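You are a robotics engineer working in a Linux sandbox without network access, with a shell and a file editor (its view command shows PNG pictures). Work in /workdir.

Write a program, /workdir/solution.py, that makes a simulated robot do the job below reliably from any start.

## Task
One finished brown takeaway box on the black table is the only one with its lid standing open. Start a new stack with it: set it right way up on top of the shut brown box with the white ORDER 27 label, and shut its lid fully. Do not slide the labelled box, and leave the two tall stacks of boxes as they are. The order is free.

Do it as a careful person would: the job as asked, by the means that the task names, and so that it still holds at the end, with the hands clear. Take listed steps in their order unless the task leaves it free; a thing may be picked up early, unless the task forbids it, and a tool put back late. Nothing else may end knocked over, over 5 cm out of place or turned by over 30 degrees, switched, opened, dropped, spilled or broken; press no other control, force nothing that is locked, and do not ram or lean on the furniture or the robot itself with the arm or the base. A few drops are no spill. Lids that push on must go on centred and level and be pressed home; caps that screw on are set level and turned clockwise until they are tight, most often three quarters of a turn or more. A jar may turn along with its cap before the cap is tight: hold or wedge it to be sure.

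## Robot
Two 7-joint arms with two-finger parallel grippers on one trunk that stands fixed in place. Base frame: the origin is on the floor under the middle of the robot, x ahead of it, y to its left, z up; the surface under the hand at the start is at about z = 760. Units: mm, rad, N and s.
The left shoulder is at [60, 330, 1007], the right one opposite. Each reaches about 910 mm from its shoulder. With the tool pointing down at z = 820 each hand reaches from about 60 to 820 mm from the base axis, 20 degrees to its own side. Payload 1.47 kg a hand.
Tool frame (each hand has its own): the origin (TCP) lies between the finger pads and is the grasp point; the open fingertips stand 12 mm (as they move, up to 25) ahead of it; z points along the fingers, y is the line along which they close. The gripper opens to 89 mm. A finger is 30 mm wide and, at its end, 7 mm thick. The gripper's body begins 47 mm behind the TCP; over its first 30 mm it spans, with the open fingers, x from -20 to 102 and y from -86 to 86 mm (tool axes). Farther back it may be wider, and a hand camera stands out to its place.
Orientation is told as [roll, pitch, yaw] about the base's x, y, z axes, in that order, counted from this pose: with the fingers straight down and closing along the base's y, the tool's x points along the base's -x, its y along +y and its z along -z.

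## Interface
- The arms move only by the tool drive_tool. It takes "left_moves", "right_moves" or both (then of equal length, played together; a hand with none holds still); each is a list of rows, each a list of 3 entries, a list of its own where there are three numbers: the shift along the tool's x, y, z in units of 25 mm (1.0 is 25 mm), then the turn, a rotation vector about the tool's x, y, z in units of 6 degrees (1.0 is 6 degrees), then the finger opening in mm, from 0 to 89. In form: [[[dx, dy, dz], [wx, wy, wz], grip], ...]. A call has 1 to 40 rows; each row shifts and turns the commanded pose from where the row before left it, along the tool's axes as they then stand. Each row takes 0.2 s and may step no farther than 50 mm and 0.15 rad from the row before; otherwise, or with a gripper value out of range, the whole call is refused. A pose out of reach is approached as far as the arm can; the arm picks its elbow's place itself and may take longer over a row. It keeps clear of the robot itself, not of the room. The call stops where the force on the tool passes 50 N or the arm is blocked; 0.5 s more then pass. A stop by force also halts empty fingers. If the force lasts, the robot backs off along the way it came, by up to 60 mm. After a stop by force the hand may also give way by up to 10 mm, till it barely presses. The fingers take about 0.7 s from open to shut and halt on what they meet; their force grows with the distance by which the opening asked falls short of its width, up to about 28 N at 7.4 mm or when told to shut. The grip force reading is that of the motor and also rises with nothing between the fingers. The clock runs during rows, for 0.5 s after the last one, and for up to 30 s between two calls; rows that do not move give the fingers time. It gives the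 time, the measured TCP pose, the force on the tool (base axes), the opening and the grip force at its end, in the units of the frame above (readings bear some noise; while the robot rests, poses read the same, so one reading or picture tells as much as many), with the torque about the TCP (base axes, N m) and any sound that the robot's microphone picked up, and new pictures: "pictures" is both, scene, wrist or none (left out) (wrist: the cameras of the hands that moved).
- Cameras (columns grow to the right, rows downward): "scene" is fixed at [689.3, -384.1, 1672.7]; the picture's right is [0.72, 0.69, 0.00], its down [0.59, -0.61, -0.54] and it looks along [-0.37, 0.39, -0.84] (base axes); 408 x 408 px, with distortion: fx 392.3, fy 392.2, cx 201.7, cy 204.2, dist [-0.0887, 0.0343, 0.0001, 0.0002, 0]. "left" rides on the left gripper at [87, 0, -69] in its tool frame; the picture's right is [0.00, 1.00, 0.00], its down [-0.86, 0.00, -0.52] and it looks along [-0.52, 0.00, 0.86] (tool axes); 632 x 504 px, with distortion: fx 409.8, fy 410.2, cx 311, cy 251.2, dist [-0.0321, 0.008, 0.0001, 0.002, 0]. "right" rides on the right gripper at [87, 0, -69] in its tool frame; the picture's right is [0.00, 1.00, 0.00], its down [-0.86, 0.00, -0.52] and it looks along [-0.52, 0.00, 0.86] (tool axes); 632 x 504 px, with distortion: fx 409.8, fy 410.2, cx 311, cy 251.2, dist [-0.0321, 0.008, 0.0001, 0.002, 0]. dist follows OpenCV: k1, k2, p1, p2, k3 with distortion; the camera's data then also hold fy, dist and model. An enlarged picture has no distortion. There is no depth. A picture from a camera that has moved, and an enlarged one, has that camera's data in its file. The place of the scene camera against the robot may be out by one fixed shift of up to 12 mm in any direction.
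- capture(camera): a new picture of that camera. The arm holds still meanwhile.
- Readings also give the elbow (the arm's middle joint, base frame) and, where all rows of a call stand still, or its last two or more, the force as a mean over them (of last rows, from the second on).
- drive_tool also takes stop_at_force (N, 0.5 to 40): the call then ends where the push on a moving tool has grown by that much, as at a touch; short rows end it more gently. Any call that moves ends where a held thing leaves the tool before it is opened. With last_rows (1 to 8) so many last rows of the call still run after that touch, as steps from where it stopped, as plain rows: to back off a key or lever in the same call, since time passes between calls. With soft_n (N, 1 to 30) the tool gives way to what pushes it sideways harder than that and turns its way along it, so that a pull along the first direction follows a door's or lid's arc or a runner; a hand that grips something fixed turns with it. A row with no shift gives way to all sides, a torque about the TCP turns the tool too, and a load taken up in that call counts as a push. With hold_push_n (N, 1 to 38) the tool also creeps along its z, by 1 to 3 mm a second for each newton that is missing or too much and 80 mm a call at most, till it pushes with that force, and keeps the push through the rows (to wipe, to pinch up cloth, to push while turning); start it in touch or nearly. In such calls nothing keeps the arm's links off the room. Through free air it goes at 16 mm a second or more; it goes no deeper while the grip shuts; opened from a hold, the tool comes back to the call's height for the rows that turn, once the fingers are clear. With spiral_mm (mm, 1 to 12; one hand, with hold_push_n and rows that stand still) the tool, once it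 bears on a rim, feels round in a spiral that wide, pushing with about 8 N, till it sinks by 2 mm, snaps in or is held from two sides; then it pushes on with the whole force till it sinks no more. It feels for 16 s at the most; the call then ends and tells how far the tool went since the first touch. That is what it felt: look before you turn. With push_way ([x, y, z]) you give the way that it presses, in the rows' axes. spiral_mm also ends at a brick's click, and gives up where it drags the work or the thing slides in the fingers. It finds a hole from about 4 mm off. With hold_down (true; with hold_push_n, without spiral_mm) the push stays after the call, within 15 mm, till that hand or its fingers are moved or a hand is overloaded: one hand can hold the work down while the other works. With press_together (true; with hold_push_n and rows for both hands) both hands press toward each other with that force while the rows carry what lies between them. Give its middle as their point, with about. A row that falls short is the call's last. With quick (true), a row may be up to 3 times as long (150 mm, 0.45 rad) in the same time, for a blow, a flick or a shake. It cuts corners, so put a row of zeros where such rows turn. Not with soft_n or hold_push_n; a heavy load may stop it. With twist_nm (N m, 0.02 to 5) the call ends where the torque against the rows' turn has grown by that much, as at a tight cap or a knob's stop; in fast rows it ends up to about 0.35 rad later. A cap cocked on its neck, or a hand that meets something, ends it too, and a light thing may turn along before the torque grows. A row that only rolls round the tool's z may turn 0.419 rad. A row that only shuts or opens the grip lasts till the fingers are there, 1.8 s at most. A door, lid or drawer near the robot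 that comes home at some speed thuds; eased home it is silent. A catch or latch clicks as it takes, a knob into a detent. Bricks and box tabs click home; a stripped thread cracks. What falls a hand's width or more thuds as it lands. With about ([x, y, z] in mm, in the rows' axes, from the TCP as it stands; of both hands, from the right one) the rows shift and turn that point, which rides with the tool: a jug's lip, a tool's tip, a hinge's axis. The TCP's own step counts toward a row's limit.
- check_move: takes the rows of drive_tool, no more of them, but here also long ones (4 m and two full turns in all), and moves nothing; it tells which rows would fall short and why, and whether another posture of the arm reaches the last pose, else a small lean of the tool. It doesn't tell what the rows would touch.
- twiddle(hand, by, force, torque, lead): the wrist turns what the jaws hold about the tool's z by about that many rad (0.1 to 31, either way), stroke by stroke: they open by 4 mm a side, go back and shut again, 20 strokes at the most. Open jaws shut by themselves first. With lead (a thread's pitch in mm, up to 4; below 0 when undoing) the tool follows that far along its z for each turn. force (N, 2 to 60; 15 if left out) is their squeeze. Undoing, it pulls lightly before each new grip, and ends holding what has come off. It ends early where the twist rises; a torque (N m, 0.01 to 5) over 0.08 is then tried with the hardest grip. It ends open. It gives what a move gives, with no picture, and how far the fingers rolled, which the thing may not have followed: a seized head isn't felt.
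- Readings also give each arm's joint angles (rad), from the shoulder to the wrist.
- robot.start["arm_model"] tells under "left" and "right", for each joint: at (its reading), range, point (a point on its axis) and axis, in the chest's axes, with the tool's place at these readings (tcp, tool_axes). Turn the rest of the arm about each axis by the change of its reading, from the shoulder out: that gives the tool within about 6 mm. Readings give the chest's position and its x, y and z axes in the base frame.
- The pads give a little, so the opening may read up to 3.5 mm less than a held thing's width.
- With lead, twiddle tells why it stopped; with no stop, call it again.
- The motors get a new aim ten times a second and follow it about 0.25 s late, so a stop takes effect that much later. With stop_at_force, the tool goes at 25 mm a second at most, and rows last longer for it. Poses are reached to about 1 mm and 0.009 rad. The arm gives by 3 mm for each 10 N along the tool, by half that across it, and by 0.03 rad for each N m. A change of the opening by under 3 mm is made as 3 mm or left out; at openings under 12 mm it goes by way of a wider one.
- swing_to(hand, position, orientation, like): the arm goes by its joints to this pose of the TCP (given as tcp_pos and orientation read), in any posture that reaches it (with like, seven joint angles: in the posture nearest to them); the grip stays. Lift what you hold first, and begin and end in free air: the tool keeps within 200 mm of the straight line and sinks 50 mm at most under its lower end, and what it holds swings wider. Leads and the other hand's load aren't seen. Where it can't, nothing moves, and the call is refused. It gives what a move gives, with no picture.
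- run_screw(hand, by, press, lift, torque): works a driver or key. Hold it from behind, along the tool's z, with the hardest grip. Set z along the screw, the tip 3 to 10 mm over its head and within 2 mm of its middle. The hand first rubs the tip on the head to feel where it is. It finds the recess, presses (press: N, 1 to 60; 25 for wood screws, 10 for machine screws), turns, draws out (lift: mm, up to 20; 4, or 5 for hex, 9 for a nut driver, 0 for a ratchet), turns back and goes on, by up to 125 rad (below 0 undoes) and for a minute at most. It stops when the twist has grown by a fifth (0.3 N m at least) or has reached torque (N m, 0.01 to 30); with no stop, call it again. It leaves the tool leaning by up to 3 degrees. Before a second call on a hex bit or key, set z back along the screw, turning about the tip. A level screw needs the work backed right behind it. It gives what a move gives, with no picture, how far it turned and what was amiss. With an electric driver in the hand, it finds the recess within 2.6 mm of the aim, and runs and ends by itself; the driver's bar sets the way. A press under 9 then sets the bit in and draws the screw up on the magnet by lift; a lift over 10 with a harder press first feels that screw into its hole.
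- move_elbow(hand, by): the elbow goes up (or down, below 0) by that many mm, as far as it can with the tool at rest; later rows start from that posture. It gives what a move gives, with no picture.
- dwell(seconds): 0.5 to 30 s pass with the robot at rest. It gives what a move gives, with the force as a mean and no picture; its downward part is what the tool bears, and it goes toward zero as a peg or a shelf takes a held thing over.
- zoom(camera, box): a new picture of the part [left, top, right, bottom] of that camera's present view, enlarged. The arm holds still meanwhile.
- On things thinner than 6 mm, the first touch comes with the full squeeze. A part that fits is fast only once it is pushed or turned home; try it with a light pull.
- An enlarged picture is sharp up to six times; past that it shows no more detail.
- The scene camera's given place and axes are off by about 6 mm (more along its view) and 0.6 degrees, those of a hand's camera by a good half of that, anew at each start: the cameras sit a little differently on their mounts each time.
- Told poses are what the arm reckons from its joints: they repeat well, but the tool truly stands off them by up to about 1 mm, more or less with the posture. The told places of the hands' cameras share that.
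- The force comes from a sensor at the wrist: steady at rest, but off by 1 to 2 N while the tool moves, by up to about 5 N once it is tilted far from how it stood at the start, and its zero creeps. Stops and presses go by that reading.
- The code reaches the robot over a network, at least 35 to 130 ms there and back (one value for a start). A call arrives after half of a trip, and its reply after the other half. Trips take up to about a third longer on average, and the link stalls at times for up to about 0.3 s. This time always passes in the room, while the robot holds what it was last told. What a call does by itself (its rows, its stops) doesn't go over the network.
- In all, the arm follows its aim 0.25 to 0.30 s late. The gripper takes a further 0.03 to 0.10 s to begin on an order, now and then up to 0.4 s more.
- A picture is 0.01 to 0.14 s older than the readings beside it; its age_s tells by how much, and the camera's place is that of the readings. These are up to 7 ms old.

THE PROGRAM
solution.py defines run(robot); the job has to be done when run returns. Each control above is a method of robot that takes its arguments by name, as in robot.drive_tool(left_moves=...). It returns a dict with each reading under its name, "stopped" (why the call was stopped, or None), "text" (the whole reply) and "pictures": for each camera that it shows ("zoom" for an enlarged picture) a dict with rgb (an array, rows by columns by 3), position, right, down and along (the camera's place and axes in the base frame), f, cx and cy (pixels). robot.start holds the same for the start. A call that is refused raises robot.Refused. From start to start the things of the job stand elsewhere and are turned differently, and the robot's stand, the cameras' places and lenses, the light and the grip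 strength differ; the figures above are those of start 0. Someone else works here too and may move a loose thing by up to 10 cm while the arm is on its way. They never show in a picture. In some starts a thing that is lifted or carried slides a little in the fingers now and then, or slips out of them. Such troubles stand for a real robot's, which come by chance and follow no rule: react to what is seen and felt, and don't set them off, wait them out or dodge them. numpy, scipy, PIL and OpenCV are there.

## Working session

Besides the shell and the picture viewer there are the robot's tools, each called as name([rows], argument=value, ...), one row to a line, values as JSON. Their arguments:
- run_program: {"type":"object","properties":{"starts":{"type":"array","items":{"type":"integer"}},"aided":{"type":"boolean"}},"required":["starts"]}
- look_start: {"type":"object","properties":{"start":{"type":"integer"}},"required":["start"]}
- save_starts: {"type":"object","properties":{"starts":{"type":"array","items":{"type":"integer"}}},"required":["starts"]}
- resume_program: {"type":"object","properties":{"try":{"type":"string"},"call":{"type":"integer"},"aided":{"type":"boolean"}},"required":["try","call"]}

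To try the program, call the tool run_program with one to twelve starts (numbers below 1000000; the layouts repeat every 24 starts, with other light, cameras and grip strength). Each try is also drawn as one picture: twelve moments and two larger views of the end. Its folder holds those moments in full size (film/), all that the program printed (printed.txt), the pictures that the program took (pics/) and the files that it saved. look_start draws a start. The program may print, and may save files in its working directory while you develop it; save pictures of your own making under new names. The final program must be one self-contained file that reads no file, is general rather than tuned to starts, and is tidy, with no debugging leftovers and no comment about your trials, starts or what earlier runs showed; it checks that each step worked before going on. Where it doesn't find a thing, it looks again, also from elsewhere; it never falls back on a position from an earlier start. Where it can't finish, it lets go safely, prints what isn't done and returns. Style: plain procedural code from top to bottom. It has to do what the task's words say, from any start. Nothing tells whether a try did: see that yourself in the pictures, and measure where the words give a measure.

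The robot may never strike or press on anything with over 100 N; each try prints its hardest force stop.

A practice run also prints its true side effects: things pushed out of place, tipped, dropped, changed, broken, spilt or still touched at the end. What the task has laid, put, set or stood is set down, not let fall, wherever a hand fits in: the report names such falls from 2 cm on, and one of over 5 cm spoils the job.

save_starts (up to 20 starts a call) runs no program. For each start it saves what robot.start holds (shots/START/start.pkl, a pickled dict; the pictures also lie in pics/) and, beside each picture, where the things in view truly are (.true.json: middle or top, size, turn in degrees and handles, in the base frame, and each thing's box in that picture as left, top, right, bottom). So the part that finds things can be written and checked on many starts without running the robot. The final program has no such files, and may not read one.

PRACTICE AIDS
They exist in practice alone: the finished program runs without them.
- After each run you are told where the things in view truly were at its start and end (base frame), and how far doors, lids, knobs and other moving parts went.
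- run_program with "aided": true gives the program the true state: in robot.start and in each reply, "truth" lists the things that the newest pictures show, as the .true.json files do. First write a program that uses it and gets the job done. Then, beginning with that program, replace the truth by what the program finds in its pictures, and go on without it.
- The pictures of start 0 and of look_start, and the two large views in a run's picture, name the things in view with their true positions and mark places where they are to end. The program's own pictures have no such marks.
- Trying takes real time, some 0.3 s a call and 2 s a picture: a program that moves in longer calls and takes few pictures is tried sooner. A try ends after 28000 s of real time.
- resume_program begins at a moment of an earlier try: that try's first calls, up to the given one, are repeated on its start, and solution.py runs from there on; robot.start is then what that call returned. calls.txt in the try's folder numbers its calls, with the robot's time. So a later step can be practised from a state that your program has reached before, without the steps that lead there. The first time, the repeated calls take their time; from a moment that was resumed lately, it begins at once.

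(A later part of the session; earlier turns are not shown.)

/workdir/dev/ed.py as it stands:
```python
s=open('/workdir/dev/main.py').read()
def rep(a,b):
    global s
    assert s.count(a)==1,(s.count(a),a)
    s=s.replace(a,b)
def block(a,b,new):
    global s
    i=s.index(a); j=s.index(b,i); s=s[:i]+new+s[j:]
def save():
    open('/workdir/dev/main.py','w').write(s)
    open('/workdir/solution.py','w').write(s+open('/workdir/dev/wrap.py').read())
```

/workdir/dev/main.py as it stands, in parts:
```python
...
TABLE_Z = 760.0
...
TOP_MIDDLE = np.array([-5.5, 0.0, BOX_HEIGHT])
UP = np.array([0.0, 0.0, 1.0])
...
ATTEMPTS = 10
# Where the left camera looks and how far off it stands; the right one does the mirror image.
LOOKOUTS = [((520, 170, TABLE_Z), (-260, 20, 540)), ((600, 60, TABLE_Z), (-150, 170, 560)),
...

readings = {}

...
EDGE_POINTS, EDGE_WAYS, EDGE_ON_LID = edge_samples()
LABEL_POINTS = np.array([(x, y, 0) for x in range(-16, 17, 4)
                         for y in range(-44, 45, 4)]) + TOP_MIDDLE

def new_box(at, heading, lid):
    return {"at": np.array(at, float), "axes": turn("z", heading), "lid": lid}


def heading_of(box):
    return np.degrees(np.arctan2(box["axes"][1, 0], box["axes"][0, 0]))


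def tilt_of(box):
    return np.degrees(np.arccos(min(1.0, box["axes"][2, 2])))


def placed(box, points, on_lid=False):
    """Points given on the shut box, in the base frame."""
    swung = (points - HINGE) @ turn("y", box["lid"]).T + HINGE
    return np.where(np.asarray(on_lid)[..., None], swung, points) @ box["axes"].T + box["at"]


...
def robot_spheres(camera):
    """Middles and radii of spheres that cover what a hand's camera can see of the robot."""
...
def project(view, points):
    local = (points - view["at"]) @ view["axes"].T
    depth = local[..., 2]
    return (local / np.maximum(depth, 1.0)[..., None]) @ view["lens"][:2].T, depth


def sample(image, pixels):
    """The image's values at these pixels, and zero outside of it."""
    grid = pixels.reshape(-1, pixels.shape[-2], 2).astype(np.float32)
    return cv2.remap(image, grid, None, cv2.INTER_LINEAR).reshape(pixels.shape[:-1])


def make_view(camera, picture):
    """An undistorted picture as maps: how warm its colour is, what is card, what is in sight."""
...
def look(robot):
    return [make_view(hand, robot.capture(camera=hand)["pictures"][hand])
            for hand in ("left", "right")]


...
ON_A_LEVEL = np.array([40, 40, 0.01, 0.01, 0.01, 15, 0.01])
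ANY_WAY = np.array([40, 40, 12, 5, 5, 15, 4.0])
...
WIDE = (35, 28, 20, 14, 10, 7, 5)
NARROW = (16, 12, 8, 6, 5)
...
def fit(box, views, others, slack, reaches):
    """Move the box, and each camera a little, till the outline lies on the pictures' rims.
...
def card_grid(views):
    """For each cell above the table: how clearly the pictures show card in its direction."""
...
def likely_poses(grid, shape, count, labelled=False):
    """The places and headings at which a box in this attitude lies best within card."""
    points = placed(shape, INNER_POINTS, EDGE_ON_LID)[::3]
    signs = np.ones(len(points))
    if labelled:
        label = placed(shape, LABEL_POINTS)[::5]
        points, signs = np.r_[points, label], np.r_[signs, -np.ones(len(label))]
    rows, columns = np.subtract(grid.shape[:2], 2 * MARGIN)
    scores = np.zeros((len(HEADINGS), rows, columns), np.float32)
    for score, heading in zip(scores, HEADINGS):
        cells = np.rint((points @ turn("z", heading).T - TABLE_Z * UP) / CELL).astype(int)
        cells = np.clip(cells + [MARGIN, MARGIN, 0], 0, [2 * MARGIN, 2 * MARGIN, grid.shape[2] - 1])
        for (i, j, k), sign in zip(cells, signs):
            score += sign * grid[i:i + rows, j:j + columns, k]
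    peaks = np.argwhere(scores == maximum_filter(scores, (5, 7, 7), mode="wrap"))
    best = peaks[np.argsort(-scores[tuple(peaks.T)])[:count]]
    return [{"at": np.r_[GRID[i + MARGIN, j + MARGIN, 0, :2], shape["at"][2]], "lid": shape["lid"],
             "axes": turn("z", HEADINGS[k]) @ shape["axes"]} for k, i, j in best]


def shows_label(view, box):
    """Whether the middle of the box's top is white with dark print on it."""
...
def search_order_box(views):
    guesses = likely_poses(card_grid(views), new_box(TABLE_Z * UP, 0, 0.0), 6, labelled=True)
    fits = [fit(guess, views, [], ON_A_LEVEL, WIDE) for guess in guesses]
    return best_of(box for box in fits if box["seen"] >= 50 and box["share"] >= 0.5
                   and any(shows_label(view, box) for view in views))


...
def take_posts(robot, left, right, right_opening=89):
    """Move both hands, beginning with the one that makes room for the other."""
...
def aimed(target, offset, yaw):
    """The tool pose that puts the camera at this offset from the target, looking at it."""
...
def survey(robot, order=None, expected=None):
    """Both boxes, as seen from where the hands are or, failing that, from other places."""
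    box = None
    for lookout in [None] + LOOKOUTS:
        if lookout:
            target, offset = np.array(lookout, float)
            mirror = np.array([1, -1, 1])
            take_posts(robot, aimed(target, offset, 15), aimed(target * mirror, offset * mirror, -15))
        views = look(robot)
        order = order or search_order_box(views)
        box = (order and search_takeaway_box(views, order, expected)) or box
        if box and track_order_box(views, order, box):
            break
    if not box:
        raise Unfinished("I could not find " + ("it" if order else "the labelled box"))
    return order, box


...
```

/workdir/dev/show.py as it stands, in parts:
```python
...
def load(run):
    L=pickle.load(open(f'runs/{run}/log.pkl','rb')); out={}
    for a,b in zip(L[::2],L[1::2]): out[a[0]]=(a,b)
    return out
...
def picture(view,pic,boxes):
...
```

View /workdir/dev/v.png

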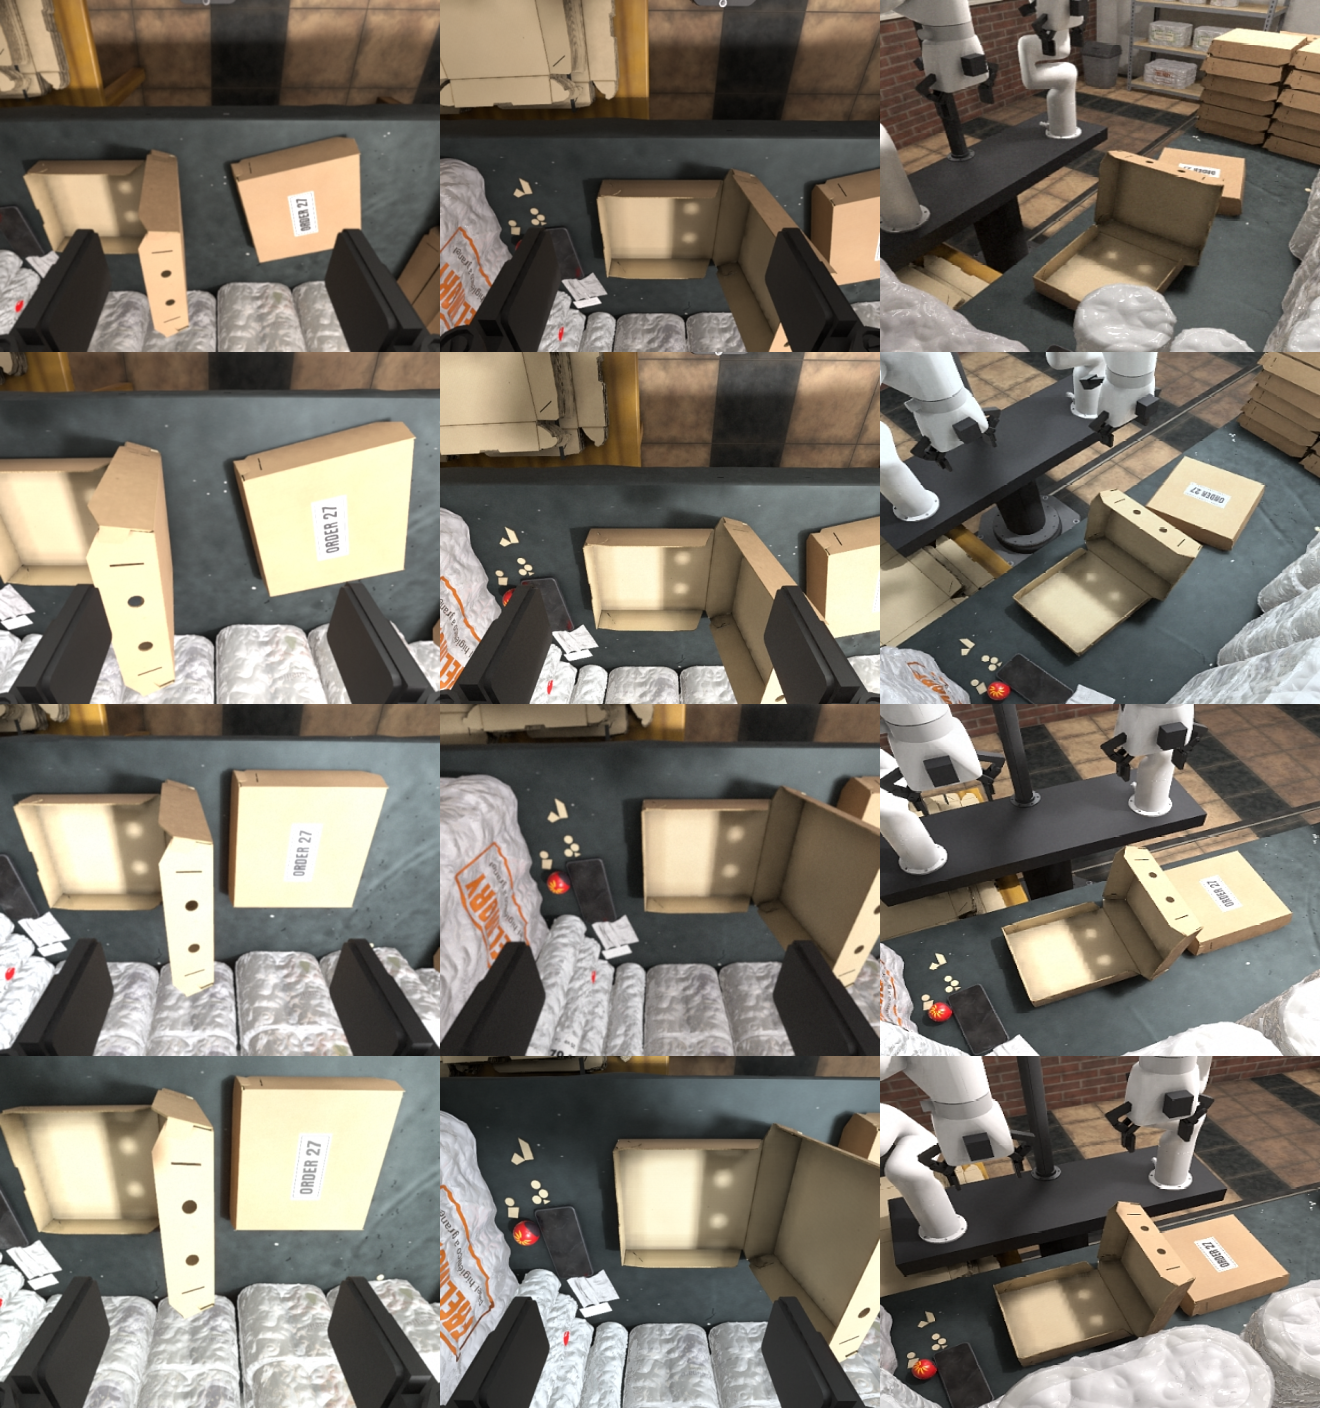

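```bash
cd /workdir; cat > dev/t6.py <<'EOF'
import sys,pickle,json,os; sys.path.insert(0,'dev')
from main import *
out=[]
RING=np.array([(x,y,0) for x in(-70,70) for y in range(-70,71,20)])+TOP_MIDDLE
for s in sorted(int(s) for s in os.listdir('shots')):
    d=pickle.load(open(f'shots/{s}/start.pkl','rb')); th=[]
    for c in ['scene','right','left']: th+=json.load(open(f'shots/{s}/pics/000_{c}.true.json'))['things']
    b=[t for t in th if t['name']=='takeaway box'][0]; c=np.array(b['centre'])-[0,0,29]
    o={12:(610,209,-75),17:(505,286,164),2:(523,256.5,86.5)}.get(s%24,(c[0]-20,c[1]+360.5,-90))
    readings.update(d); p=d['pictures']['left']; v=make_view('left',p); O=new_box([o[0],o[1],760],o[2],0)
    O=fit(O,[v],[],ON_A_LEVEL,NARROW)
    rgb=cv2.GaussianBlur(cv2.undistort(p['rgb'],v['lens'],np.array(p['dist'])).astype(np.float32),(0,0),0.8)
    px=project(v,placed(O,LABEL_POINTS))[0]; L=np.stack([sample(rgb[...,k].copy(),px) for k in range(3)],1)
    px=project(v,placed(O,RING))[0]; T=np.median(np.stack([sample(rgb[...,k].copy(),px) for k in range(3)],1),0)
    w=np.percentile(L,80,axis=0)
    out.append((s,*w,*T,np.percentile(v['warm'],12),np.log((w[0]+12)/(w[2]+12)),np.percentile(L[:,2],5)/w[2],np.mean(L[:,2]<0.8*w[2]),w[2]/T[2],O['share'],O['seen']))
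A=np.array(out); np.set_printoptions(suppress=True,precision=2,linewidth=200)
print('s labelRGB topRGB tablewarm labelwarm darkest printfrac ratio share seen'); print(A.min(0)); print(np.median(A,0)); print(A.max(0))
for k in (8,9,11):
    print(A[np.argsort(A[:,k]*(1 if k==11 else -1))[:4]])
print(A[A[:,0]==108])
EOF
python dev/t6.py
```

```text
s labelRGB topRGB tablewarm labelwarm darkest printfrac ratio share seen
[  0.   206.1  207.79 212.37 174.16 148.7  111.13  -0.24  -0.08   0.34   0.24   1.13   0.91  80.  ]
[117.5  249.02 247.8  247.23 227.81 192.77 153.03  -0.11  -0.     0.49   0.47   1.59   1.   137.  ]
[159.   254.76 254.73 254.74 254.89 254.84 224.36   0.04   0.12   0.75   0.55   1.94   1.   176.  ]
[[128.   248.58 229.74 219.53 207.41 159.56 119.48   0.04   0.12   0.43   0.5    1.84   1.   123.  ]
 [101.   247.67 234.73 225.88 241.13 198.15 152.54   0.01   0.09   0.52   0.48   1.48   0.99 136.  ]
 [  1.   249.47 237.44 230.51 223.77 176.16 136.09   0.     0.08   0.47   0.5    1.69   1.   139.  ]
 [145.   230.52 226.3  215.64 184.23 150.76 111.13  -0.01   0.06   0.34   0.51   1.94   1.   142.  ]]
[[136.   254.5  254.45 254.56 254.37 254.29 224.36  -0.1   -0.     0.75   0.24   1.13   0.99 138.  ]
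 [144.   253.7  253.82 253.87 254.61 254.64 216.71  -0.09  -0.     0.69   0.24   1.17   0.99 133.  ]
 [132.   254.76 254.73 254.74 254.89 254.84 207.65  -0.06   0.     0.66   0.29   1.23   1.   125.  ]
 [116.   253.93 254.01 254.23 254.19 240.58 198.89  -0.13  -0.     0.65   0.3    1.28   1.   137.  ]]
[[136.   254.5  254.45 254.56 254.37 254.29 224.36  -0.1   -0.     0.75   0.24   1.13   0.99 138.  ]
 [144.   253.7  253.82 253.87 254.61 254.64 216.71  -0.09  -0.     0.69   0.24   1.17   0.99 133.  ]
 [114.   253.84 254.1  254.15 254.52 252.64 208.56  -0.15  -0.     0.6    0.4    1.22   1.   136.  ]
 [132.   254.76 254.73 254.74 254.89 254.84 207.65  -0.06   0.     0.66   0.29   1.23   1.   125.  ]]
[[108.   251.38 250.81 250.8  254.39 207.08 160.95  -0.01   0.     0.58   0.42   1.56   0.99 150.  ]]
```

```bash
cd /workdir; cat > /tmp/e.py <<'EOF'
import sys; sys.path.insert(0,'dev')
from ed import *
block('def make_view(', 'def look(', '''def make_view(camera, picture):
    """An undistorted picture as maps: how warm its colour is, what is card, what is in sight."""
    lens = np.array([[picture["f"], 0, picture["cx"]],
                     [0, picture.get("fy", picture["f"]), picture["cy"]], [0, 0, 1]], float)
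    rgb = cv2.undistort(picture["rgb"], lens, np.array(picture.get("dist", [0] * 5), float))
    red, green, blue = cv2.split(cv2.GaussianBlur(rgb.astype(np.float32), (0, 0), 0.8))
    # Overexposed card has lost some of its red and shows as pale yellow.
    bleached = np.clip((green - 222) / 20, 0, 1) * np.clip((np.minimum(red, green) - blue - 10) / 10, 0, 1)
    warm = np.log((red + 12) / (blue + 12)) + 0.3 * bleached
    view = {"lens": lens, "at": np.array(picture["position"], float),
            "axes": np.array([picture["right"], picture["down"], picture["along"]], float),
            "warm": warm, "blue": blue, "clear": np.zeros_like(blue)}
    view["clear"][6:-6, 6:-6] = 1
    for middle, radius in robot_spheres(camera):
        pixel, depth = project(view, middle)
        if depth > radius + 10:
            size = lens[0, 0] * radius * np.linalg.norm(middle - view["at"]) / depth ** 2
            cv2.circle(view["clear"], (int(pixel[0]), int(pixel[1])), int(size), 0, -1)
    table_warm = float(np.percentile(warm, 12))
    view["card"] = np.clip((warm - table_warm - 0.25) / 0.08, -1, 1) * view["clear"]
    view["clear"][cv2.dilate(blue, np.ones((3, 3))) > 240] = 0  # glare hides a rim
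    return view


''')
block('def shows_label(', 'def search_order_box', '''def shows_label(view, box):
    """Whether the middle of the box's top is whiter than the card around it and bears print."""
    label, around = (sample(view["blue"], project(view, placed(box, points))[0])
                     for points in (LABEL_POINTS, LABEL_POINTS + [[[-70, 0, 0]], [[70, 0, 0]]]))
    white = np.percentile(label, 80)
    return (white > np.clip(1.15 * np.median(around), 100, 245) and np.min(around) > 0
            and 0.1 < np.mean(label < 0.88 * white) < 0.75)


''')
save()
EOF
python /tmp/e.py; python dev/t2.py; python dev/t2.py 1.12;  python dev/t2.py 0.6; python dev/t5.py 017_start13
```

```text
108 no order [252. 204. 158.]
83 of 84 ok; max err [10.  7.] min n/share [ 97.     0.96 219.     0.93] top colour range [173.  147.  109.5] [255.  254.5 223. ]
108 no order [255. 228. 176.]
136 no box [255.  255.  249.5]
144 no box [255. 255. 238.]
81 of 84 ok; max err [10.  7.] min n/share [ 97.     0.95 216.     0.95] top colour range [193.5 164.  122. ] [255.  255.  249.5]
132 no box [152.5 152.  122. ]
136 no box [152.5 152.5 133.5]
144 no box [153.  151.5 127.5]
81 of 84 ok; max err [10.  6.] min n/share [ 97.     0.96 218.     0.93] top colour range [103.5  88.   65. ] [153.  152.5 133.5]
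order [495.4 273.3 760. ] h-90.5 t0.0 l-0.0 n126 s0.98 m97 sh[ 5. -3.  1. -5.  3. -0.]
any [494.  274.5 820.5] h89.0 t0.5 l-0.5 n151 s0.96 m127 sh[ 2. -1. -0. -2.  1.  0.]
refit [492.3 274.2 824. ] h89.0 t0.0 l-0.5 n152 s0.96 m124 sh[ 2. -2.  1. -2.  2.  2.]
lvl [491.6 274.5 824. ] h88.8 t0.0 l-0.0 n153 s0.96 m123 sh[ 2. -3.  1. -2.  3.  2.]
search [492.3 274.2 824. ] h89.0 t0.0 l-0.5 n152 s0.96 m124 sh[ 2. -2.  1. -2.  2.  2.]
```

```bash
cd /workdir; cat > /tmp/d.py <<'EOF'
import sys,pickle; sys.path.insert(0,'dev')
from main import *
f=lambda b:'%s h%.1f t%.1f l%.1f n%s s%.2f'%(np.round(b['at'],1),heading_of(b),tilt_of(b),b['lid'],b.get('seen'),b.get('share',0))
def V_(s,gain=1):
    d=pickle.load(open(f'shots/{s}/start.pkl','rb')); readings.update(d)
    for h in('left','right'): d['pictures'][h]['rgb']=np.clip(d['pictures'][h]['rgb']*gain,0,255).astype(np.uint8)
    return [make_view(h,d['pictures'][h]) for h in('left','right')]
V=V_(108)
for g in likely_poses(card_grid(V), new_box(TABLE_Z * UP, 0, 0.0), 14, labelled=True):
    b=fit(g,V,[],ON_A_LEVEL,WIDE); print(f(g),'->',f(b),[shows_label(v,b) for v in V])
ims=[np.hstack([(v['card']*127+128).astype(np.uint8) for v in V])]
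V=V_(144,1.12); O=search_order_box(V); print(f(O))
for g in likely_poses(card_grid(V), new_box(TABLE_Z * UP, 0, 98.0), 5):
    b=fit(g,V,[O],ANY_WAY,WIDE); print(f(g),'->',f(b))
ims.append(np.hstack([(v['card']*127+128).astype(np.uint8) for v in V]))
cv2.imwrite('dev/v.png',cv2.resize(np.vstack(ims),None,fx=.7,fy=.7))
EOF
python /tmp/d.py
```

```text
[ 440. -240.  760.] h-70.0 t0.0 l0.0 nNone s0.00 -> [ 456.6 -242.8  760. ] h-60.8 t0.0 l0.0 n20 s0.24 [np.False_, np.False_]
[ 430. -230.  760.] h110.0 t0.0 l0.0 nNone s0.00 -> [ 439.9 -224.5  760. ] h121.1 t0.0 l0.0 n27 s0.30 [np.False_, np.False_]
[ 430. -170.  760.] h-100.0 t0.0 l0.0 nNone s0.00 -> [ 394.2 -178.9  760. ] h-89.0 t0.0 l0.0 n42 s0.38 [np.False_, np.False_]
[ 430. -150.  760.] h80.0 t0.0 l0.0 nNone s0.00 -> [ 405.2 -136.5  760. ] h83.9 t0.0 l-0.0 n28 s0.26 [np.False_, np.False_]
[ 440. -240.  760.] h-160.0 t0.0 l0.0 nNone s0.00 -> [ 483.3 -253.2  760. ] h-167.7 t0.0 l-0.0 n37 s0.35 [np.False_, np.False_]
[ 430. -170.  760.] h170.0 t0.0 l0.0 nNone s0.00 -> [ 391.6 -171.4  760. ] h177.9 t0.0 l-0.0 n38 s0.36 [np.False_, np.False_]
[ 440. -240.  760.] h20.0 t0.0 l0.0 nNone s0.00 -> [ 495.9 -249.6  760. ] h11.7 t0.0 l-0.0 n35 s0.33 [np.False_, np.False_]
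[610. 210. 760.] h-70.0 t0.0 l0.0 nNone s0.00 -> [611.1 205.6 760. ] h-74.5 t0.0 l0.0 n163 s0.90 [np.True_, np.False_]
[610. 220. 760.] h110.0 t0.0 l0.0 nNone s0.00 -> [607.9 217.6 760. ] h105.1 t0.0 l0.0 n138 s0.96 [np.True_, np.False_]
[660.  20. 760.] h10.0 t0.0 l0.0 nNone s0.00 -> [633.3  19.2 760. ] h-2.0 t0.0 l-0.0 n24 s0.28 [np.False_, np.False_]
[640.  20. 760.] h-170.0 t0.0 l0.0 nNone s0.00 -> [617.4  16.5 760. ] h177.4 t0.0 l-0.0 n32 s0.34 [np.False_, np.False_]
[610. 220. 760.] h20.0 t0.0 l0.0 nNone s0.00 -> [610.2 217.  760. ] h15.6 t0.0 l-0.0 n133 s0.95 [np.True_, np.False_]
[ 750. -190.  760.] h10.0 t0.0 l0.0 nNone s0.00 -> [ 723.3 -199.   760. ] h20.1 t0.0 l0.0 n33 s0.36 [np.False_, np.False_]
[ 650. -200.  760.] h0.0 t0.0 l0.0 nNone s0.00 -> [ 640.2 -231.8  760. ] h0.1 t0.0 l-0.0 n134 s0.72 [np.True_, np.True_]
[ 490.8 -128.9  760. ] h-0.4 t0.0 l0.0 n112 s0.62
[ 470. -140.  760.] h90.0 t0.0 l98.0 nNone s0.00 -> [ 470.2 -130.5  762. ] h89.9 t0.6 l98.0 n105 s0.91
[540.  40. 760.] h-170.0 t0.0 l98.0 nNone s0.00 -> [536.7  18.2 758.6] h-175.4 t2.3 l97.7 n52 s0.38
[470.  20. 760.] h100.0 t0.0 l98.0 nNone s0.00 -> [464.9   9.3 766.6] h95.9 t4.3 l102.1 n56 s0.47
[300.  50. 760.] h-70.0 t0.0 l98.0 nNone s0.00 -> [277.6  58.9 757.2] h-67.2 t1.5 l98.1 n8 s0.40
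[480.  90. 760.] h-90.0 t0.0 l98.0 nNone s0.00 -> [457.1 111.9 767.4] h-76.4 t8.8 l97.4 n40 s0.44
```

View /workdir/dev/v.png

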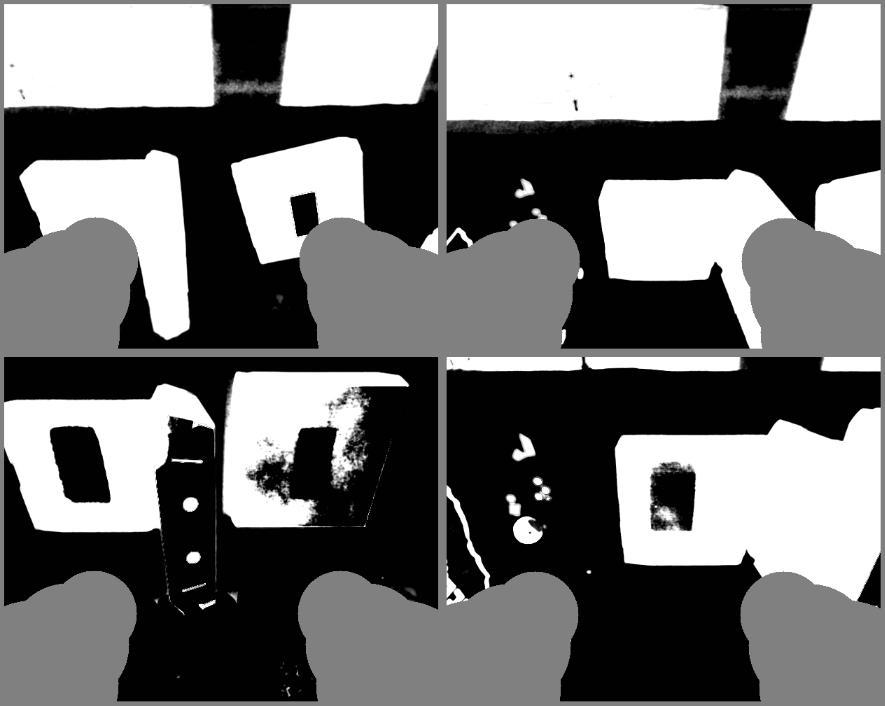

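```bash
cd /workdir; cat > /tmp/d.py <<'EOF'
import sys,pickle,os,json; sys.path.insert(0,'dev')
from main import *
def rough(view,box):
    l=sample(view['blue'],project(view,placed(box,LABEL_POINTS))[0]).reshape(9,23)
    return np.median(np.abs(np.diff(l,axis=1)))/np.percentile(l,80), np.mean(np.abs(np.diff(l,2,axis=1)))/np.percentile(l,80)
T=[];F=[]
for s in sorted(int(s) for s in os.listdir('shots')):
    d=pickle.load(open(f'shots/{s}/start.pkl','rb')); th=[]
    for c in ['scene','right','left']: th+=json.load(open(f'shots/{s}/pics/000_{c}.true.json'))['things']
    b=[t for t in th if t['name']=='takeaway box'][0]; c=np.array(b['centre'])-[0,0,29]
    o={12:(610,209,-75),17:(505,286,164),2:(523,256.5,86.5)}.get(s%24,(c[0]-20,c[1]+360.5,-90))
    readings.update(d); V=[make_view(h,d['pictures'][h]) for h in('left','right')]
    O=fit(new_box([o[0],o[1],760],o[2],0),V[:1],[],ON_A_LEVEL,NARROW); T.append((s,*rough(V[0],O)))
    for h in (0,90):
        B=fit(new_box(c,h,0),V,[],ON_A_LEVEL,WIDE)
        for v in V: F.append((s,*rough(v,B),shows_label(v,B)))
T=np.array(T);F=np.array(F); np.set_printoptions(suppress=True,precision=3)
print(T.min(0),np.median(T,0)); print(T[np.argsort(T[:,2])[:5]]); F=F[F[:,3]>0]; print(len(F),F.max(0),np.median(F,0)); print(F[np.argsort(-F[:,2])[:5]])
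EOF
python /tmp/d.py
```

```text
[0.    0.027 0.104] [117.5     0.069   0.199]
[[108.      0.027   0.104]
 [136.      0.034   0.106]
 [156.      0.037   0.123]
 [144.      0.057   0.139]
 [  8.      0.044   0.147]]
272 [159.      0.033   0.042   1.   ] [117.      0.009   0.017   1.   ]
[[130.      0.01    0.042   1.   ]
 [ 18.      0.01    0.038   1.   ]
 [117.      0.012   0.031   1.   ]
 [ 15.      0.017   0.03    1.   ]
 [153.      0.015   0.03    1.   ]]
```

```bash
cd /workdir; cat > /tmp/e.py <<'EOF'
import sys; sys.path.insert(0,'dev')
from ed import *
block('def shows_label(', 'def search_order_box', '''def shows_label(view, box):
    """Whether the middle of the box's top is whiter than the card beside it and bears print."""
    label, before, behind = (sample(view["blue"], project(view, placed(box, points))[0]) for points
                             in (LABEL_POINTS, LABEL_POINTS - [70, 0, 0], LABEL_POINTS + [70, 0, 0]))
    white = np.percentile(label, 80)
    strokes = np.mean(np.abs(np.diff(label, 2)))
    return white > np.clip(1.15 * np.median([before, behind]), 100, 245) and strokes > 0.06 * white


''')
rep('''LABEL_POINTS = np.array([(x, y, 0) for x in range(-16, 17, 4)
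                         for y in range(-44, 45, 4)]) + TOP_MIDDLE''','''LABEL_POINTS = TOP_MIDDLE + [[(x, y, 0) for y in range(-44, 45, 4)] for x in range(-16, 17, 4)]''')
rep('label = placed(shape, LABEL_POINTS)[::5]','label = placed(shape, LABEL_POINTS).reshape(-1, 3)[::5]')
rep('new_box(TABLE_Z * UP, 0, 0.0), 6, labelled=True)','new_box(TABLE_Z * UP, 0, 0.0), 16, labelled=True)')
save()
EOF
python /tmp/e.py; python dev/t2.py; python dev/t2.py 1.12;  python dev/t2.py "[0.7,0.7,0.7]"; python dev/t2.py "[1.0,0.95,0.85]"; python dev/t2.py "[0.88,0.97,1.05]"
```

```text
84 of 84 ok; max err [10.  7.] min n/share [ 99.     0.96 219.     0.93] top colour range [173.  147.  109.5] [255.  254.5 223. ]
136 no order [255.  255.  249.5]
83 of 84 ok; max err [11.  7.] min n/share [ 98.     0.92 216.     0.94] top colour range [193.5 164.  122. ] [255.  255.  249.5]
136 no order [177.5 177.5 155.5]
83 of 84 ok; max err [10.  7.] min n/share [ 97.     0.95 218.     0.9 ] top colour range [120.5 102.   76. ] [178.  177.5 155.5]
136 no order [254.5 241.5 189. ]
83 of 84 ok; max err [10.  6.] min n/share [ 97.     0.96 219.     0.94] top colour range [173.  139.   92.5] [255.  241.5 189. ]
136 no order [223.5 246.5 233.5]
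83 of 84 ok; max err [11.  7.] min n/share [ 99.     0.95 217.     0.89] top colour range [152.  142.  114.5] [224.  246.5 233.5]
```

```bash
cd /workdir; cat > /tmp/e.py <<'EOF'
import sys; sys.path.insert(0,'dev')
from ed import *
block('# Where the left camera looks', 'readings = {}', '''# Other places to look from: for each hand, a spot on the table and the camera's offset from it.
LOOKOUTS = [(((520, 170, TABLE_Z), (-260, 20, 540)), ((520, -170, TABLE_Z), (-260, -20, 540))),
            (((600, 60, TABLE_Z), (-150, 170, 560)), ((600, -60, TABLE_Z), (-150, -170, 560))),
            (((480, 330, TABLE_Z), (-220, -40, 540)), ((520, 200, TABLE_Z), (-250, -300, 520)))]

''')
rep('''            target, offset = np.array(lookout, float)
            mirror = np.array([1, -1, 1])
            take_posts(robot, aimed(target, offset, 15), aimed(target * mirror, offset * mirror, -15))
''','''            take_posts(robot, aimed(*lookout[0], 15), aimed(*lookout[1], -15))
''')
save()
EOF
python /tmp/e.py; cd dev; python - <<'EOF'
from main import *
for l in LOOKOUTS: print([np.round(aimed(*a,y)[0]) for a,y in zip(l,(15,-15))])
EOF
```

```text
[array([ 339.,  195., 1222.]), array([ 339., -195., 1222.])]
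[array([ 513.,  208., 1231.]), array([ 513., -208., 1231.])]
[array([ 334.,  306., 1218.]), array([ 346.,  -59., 1210.])]
```

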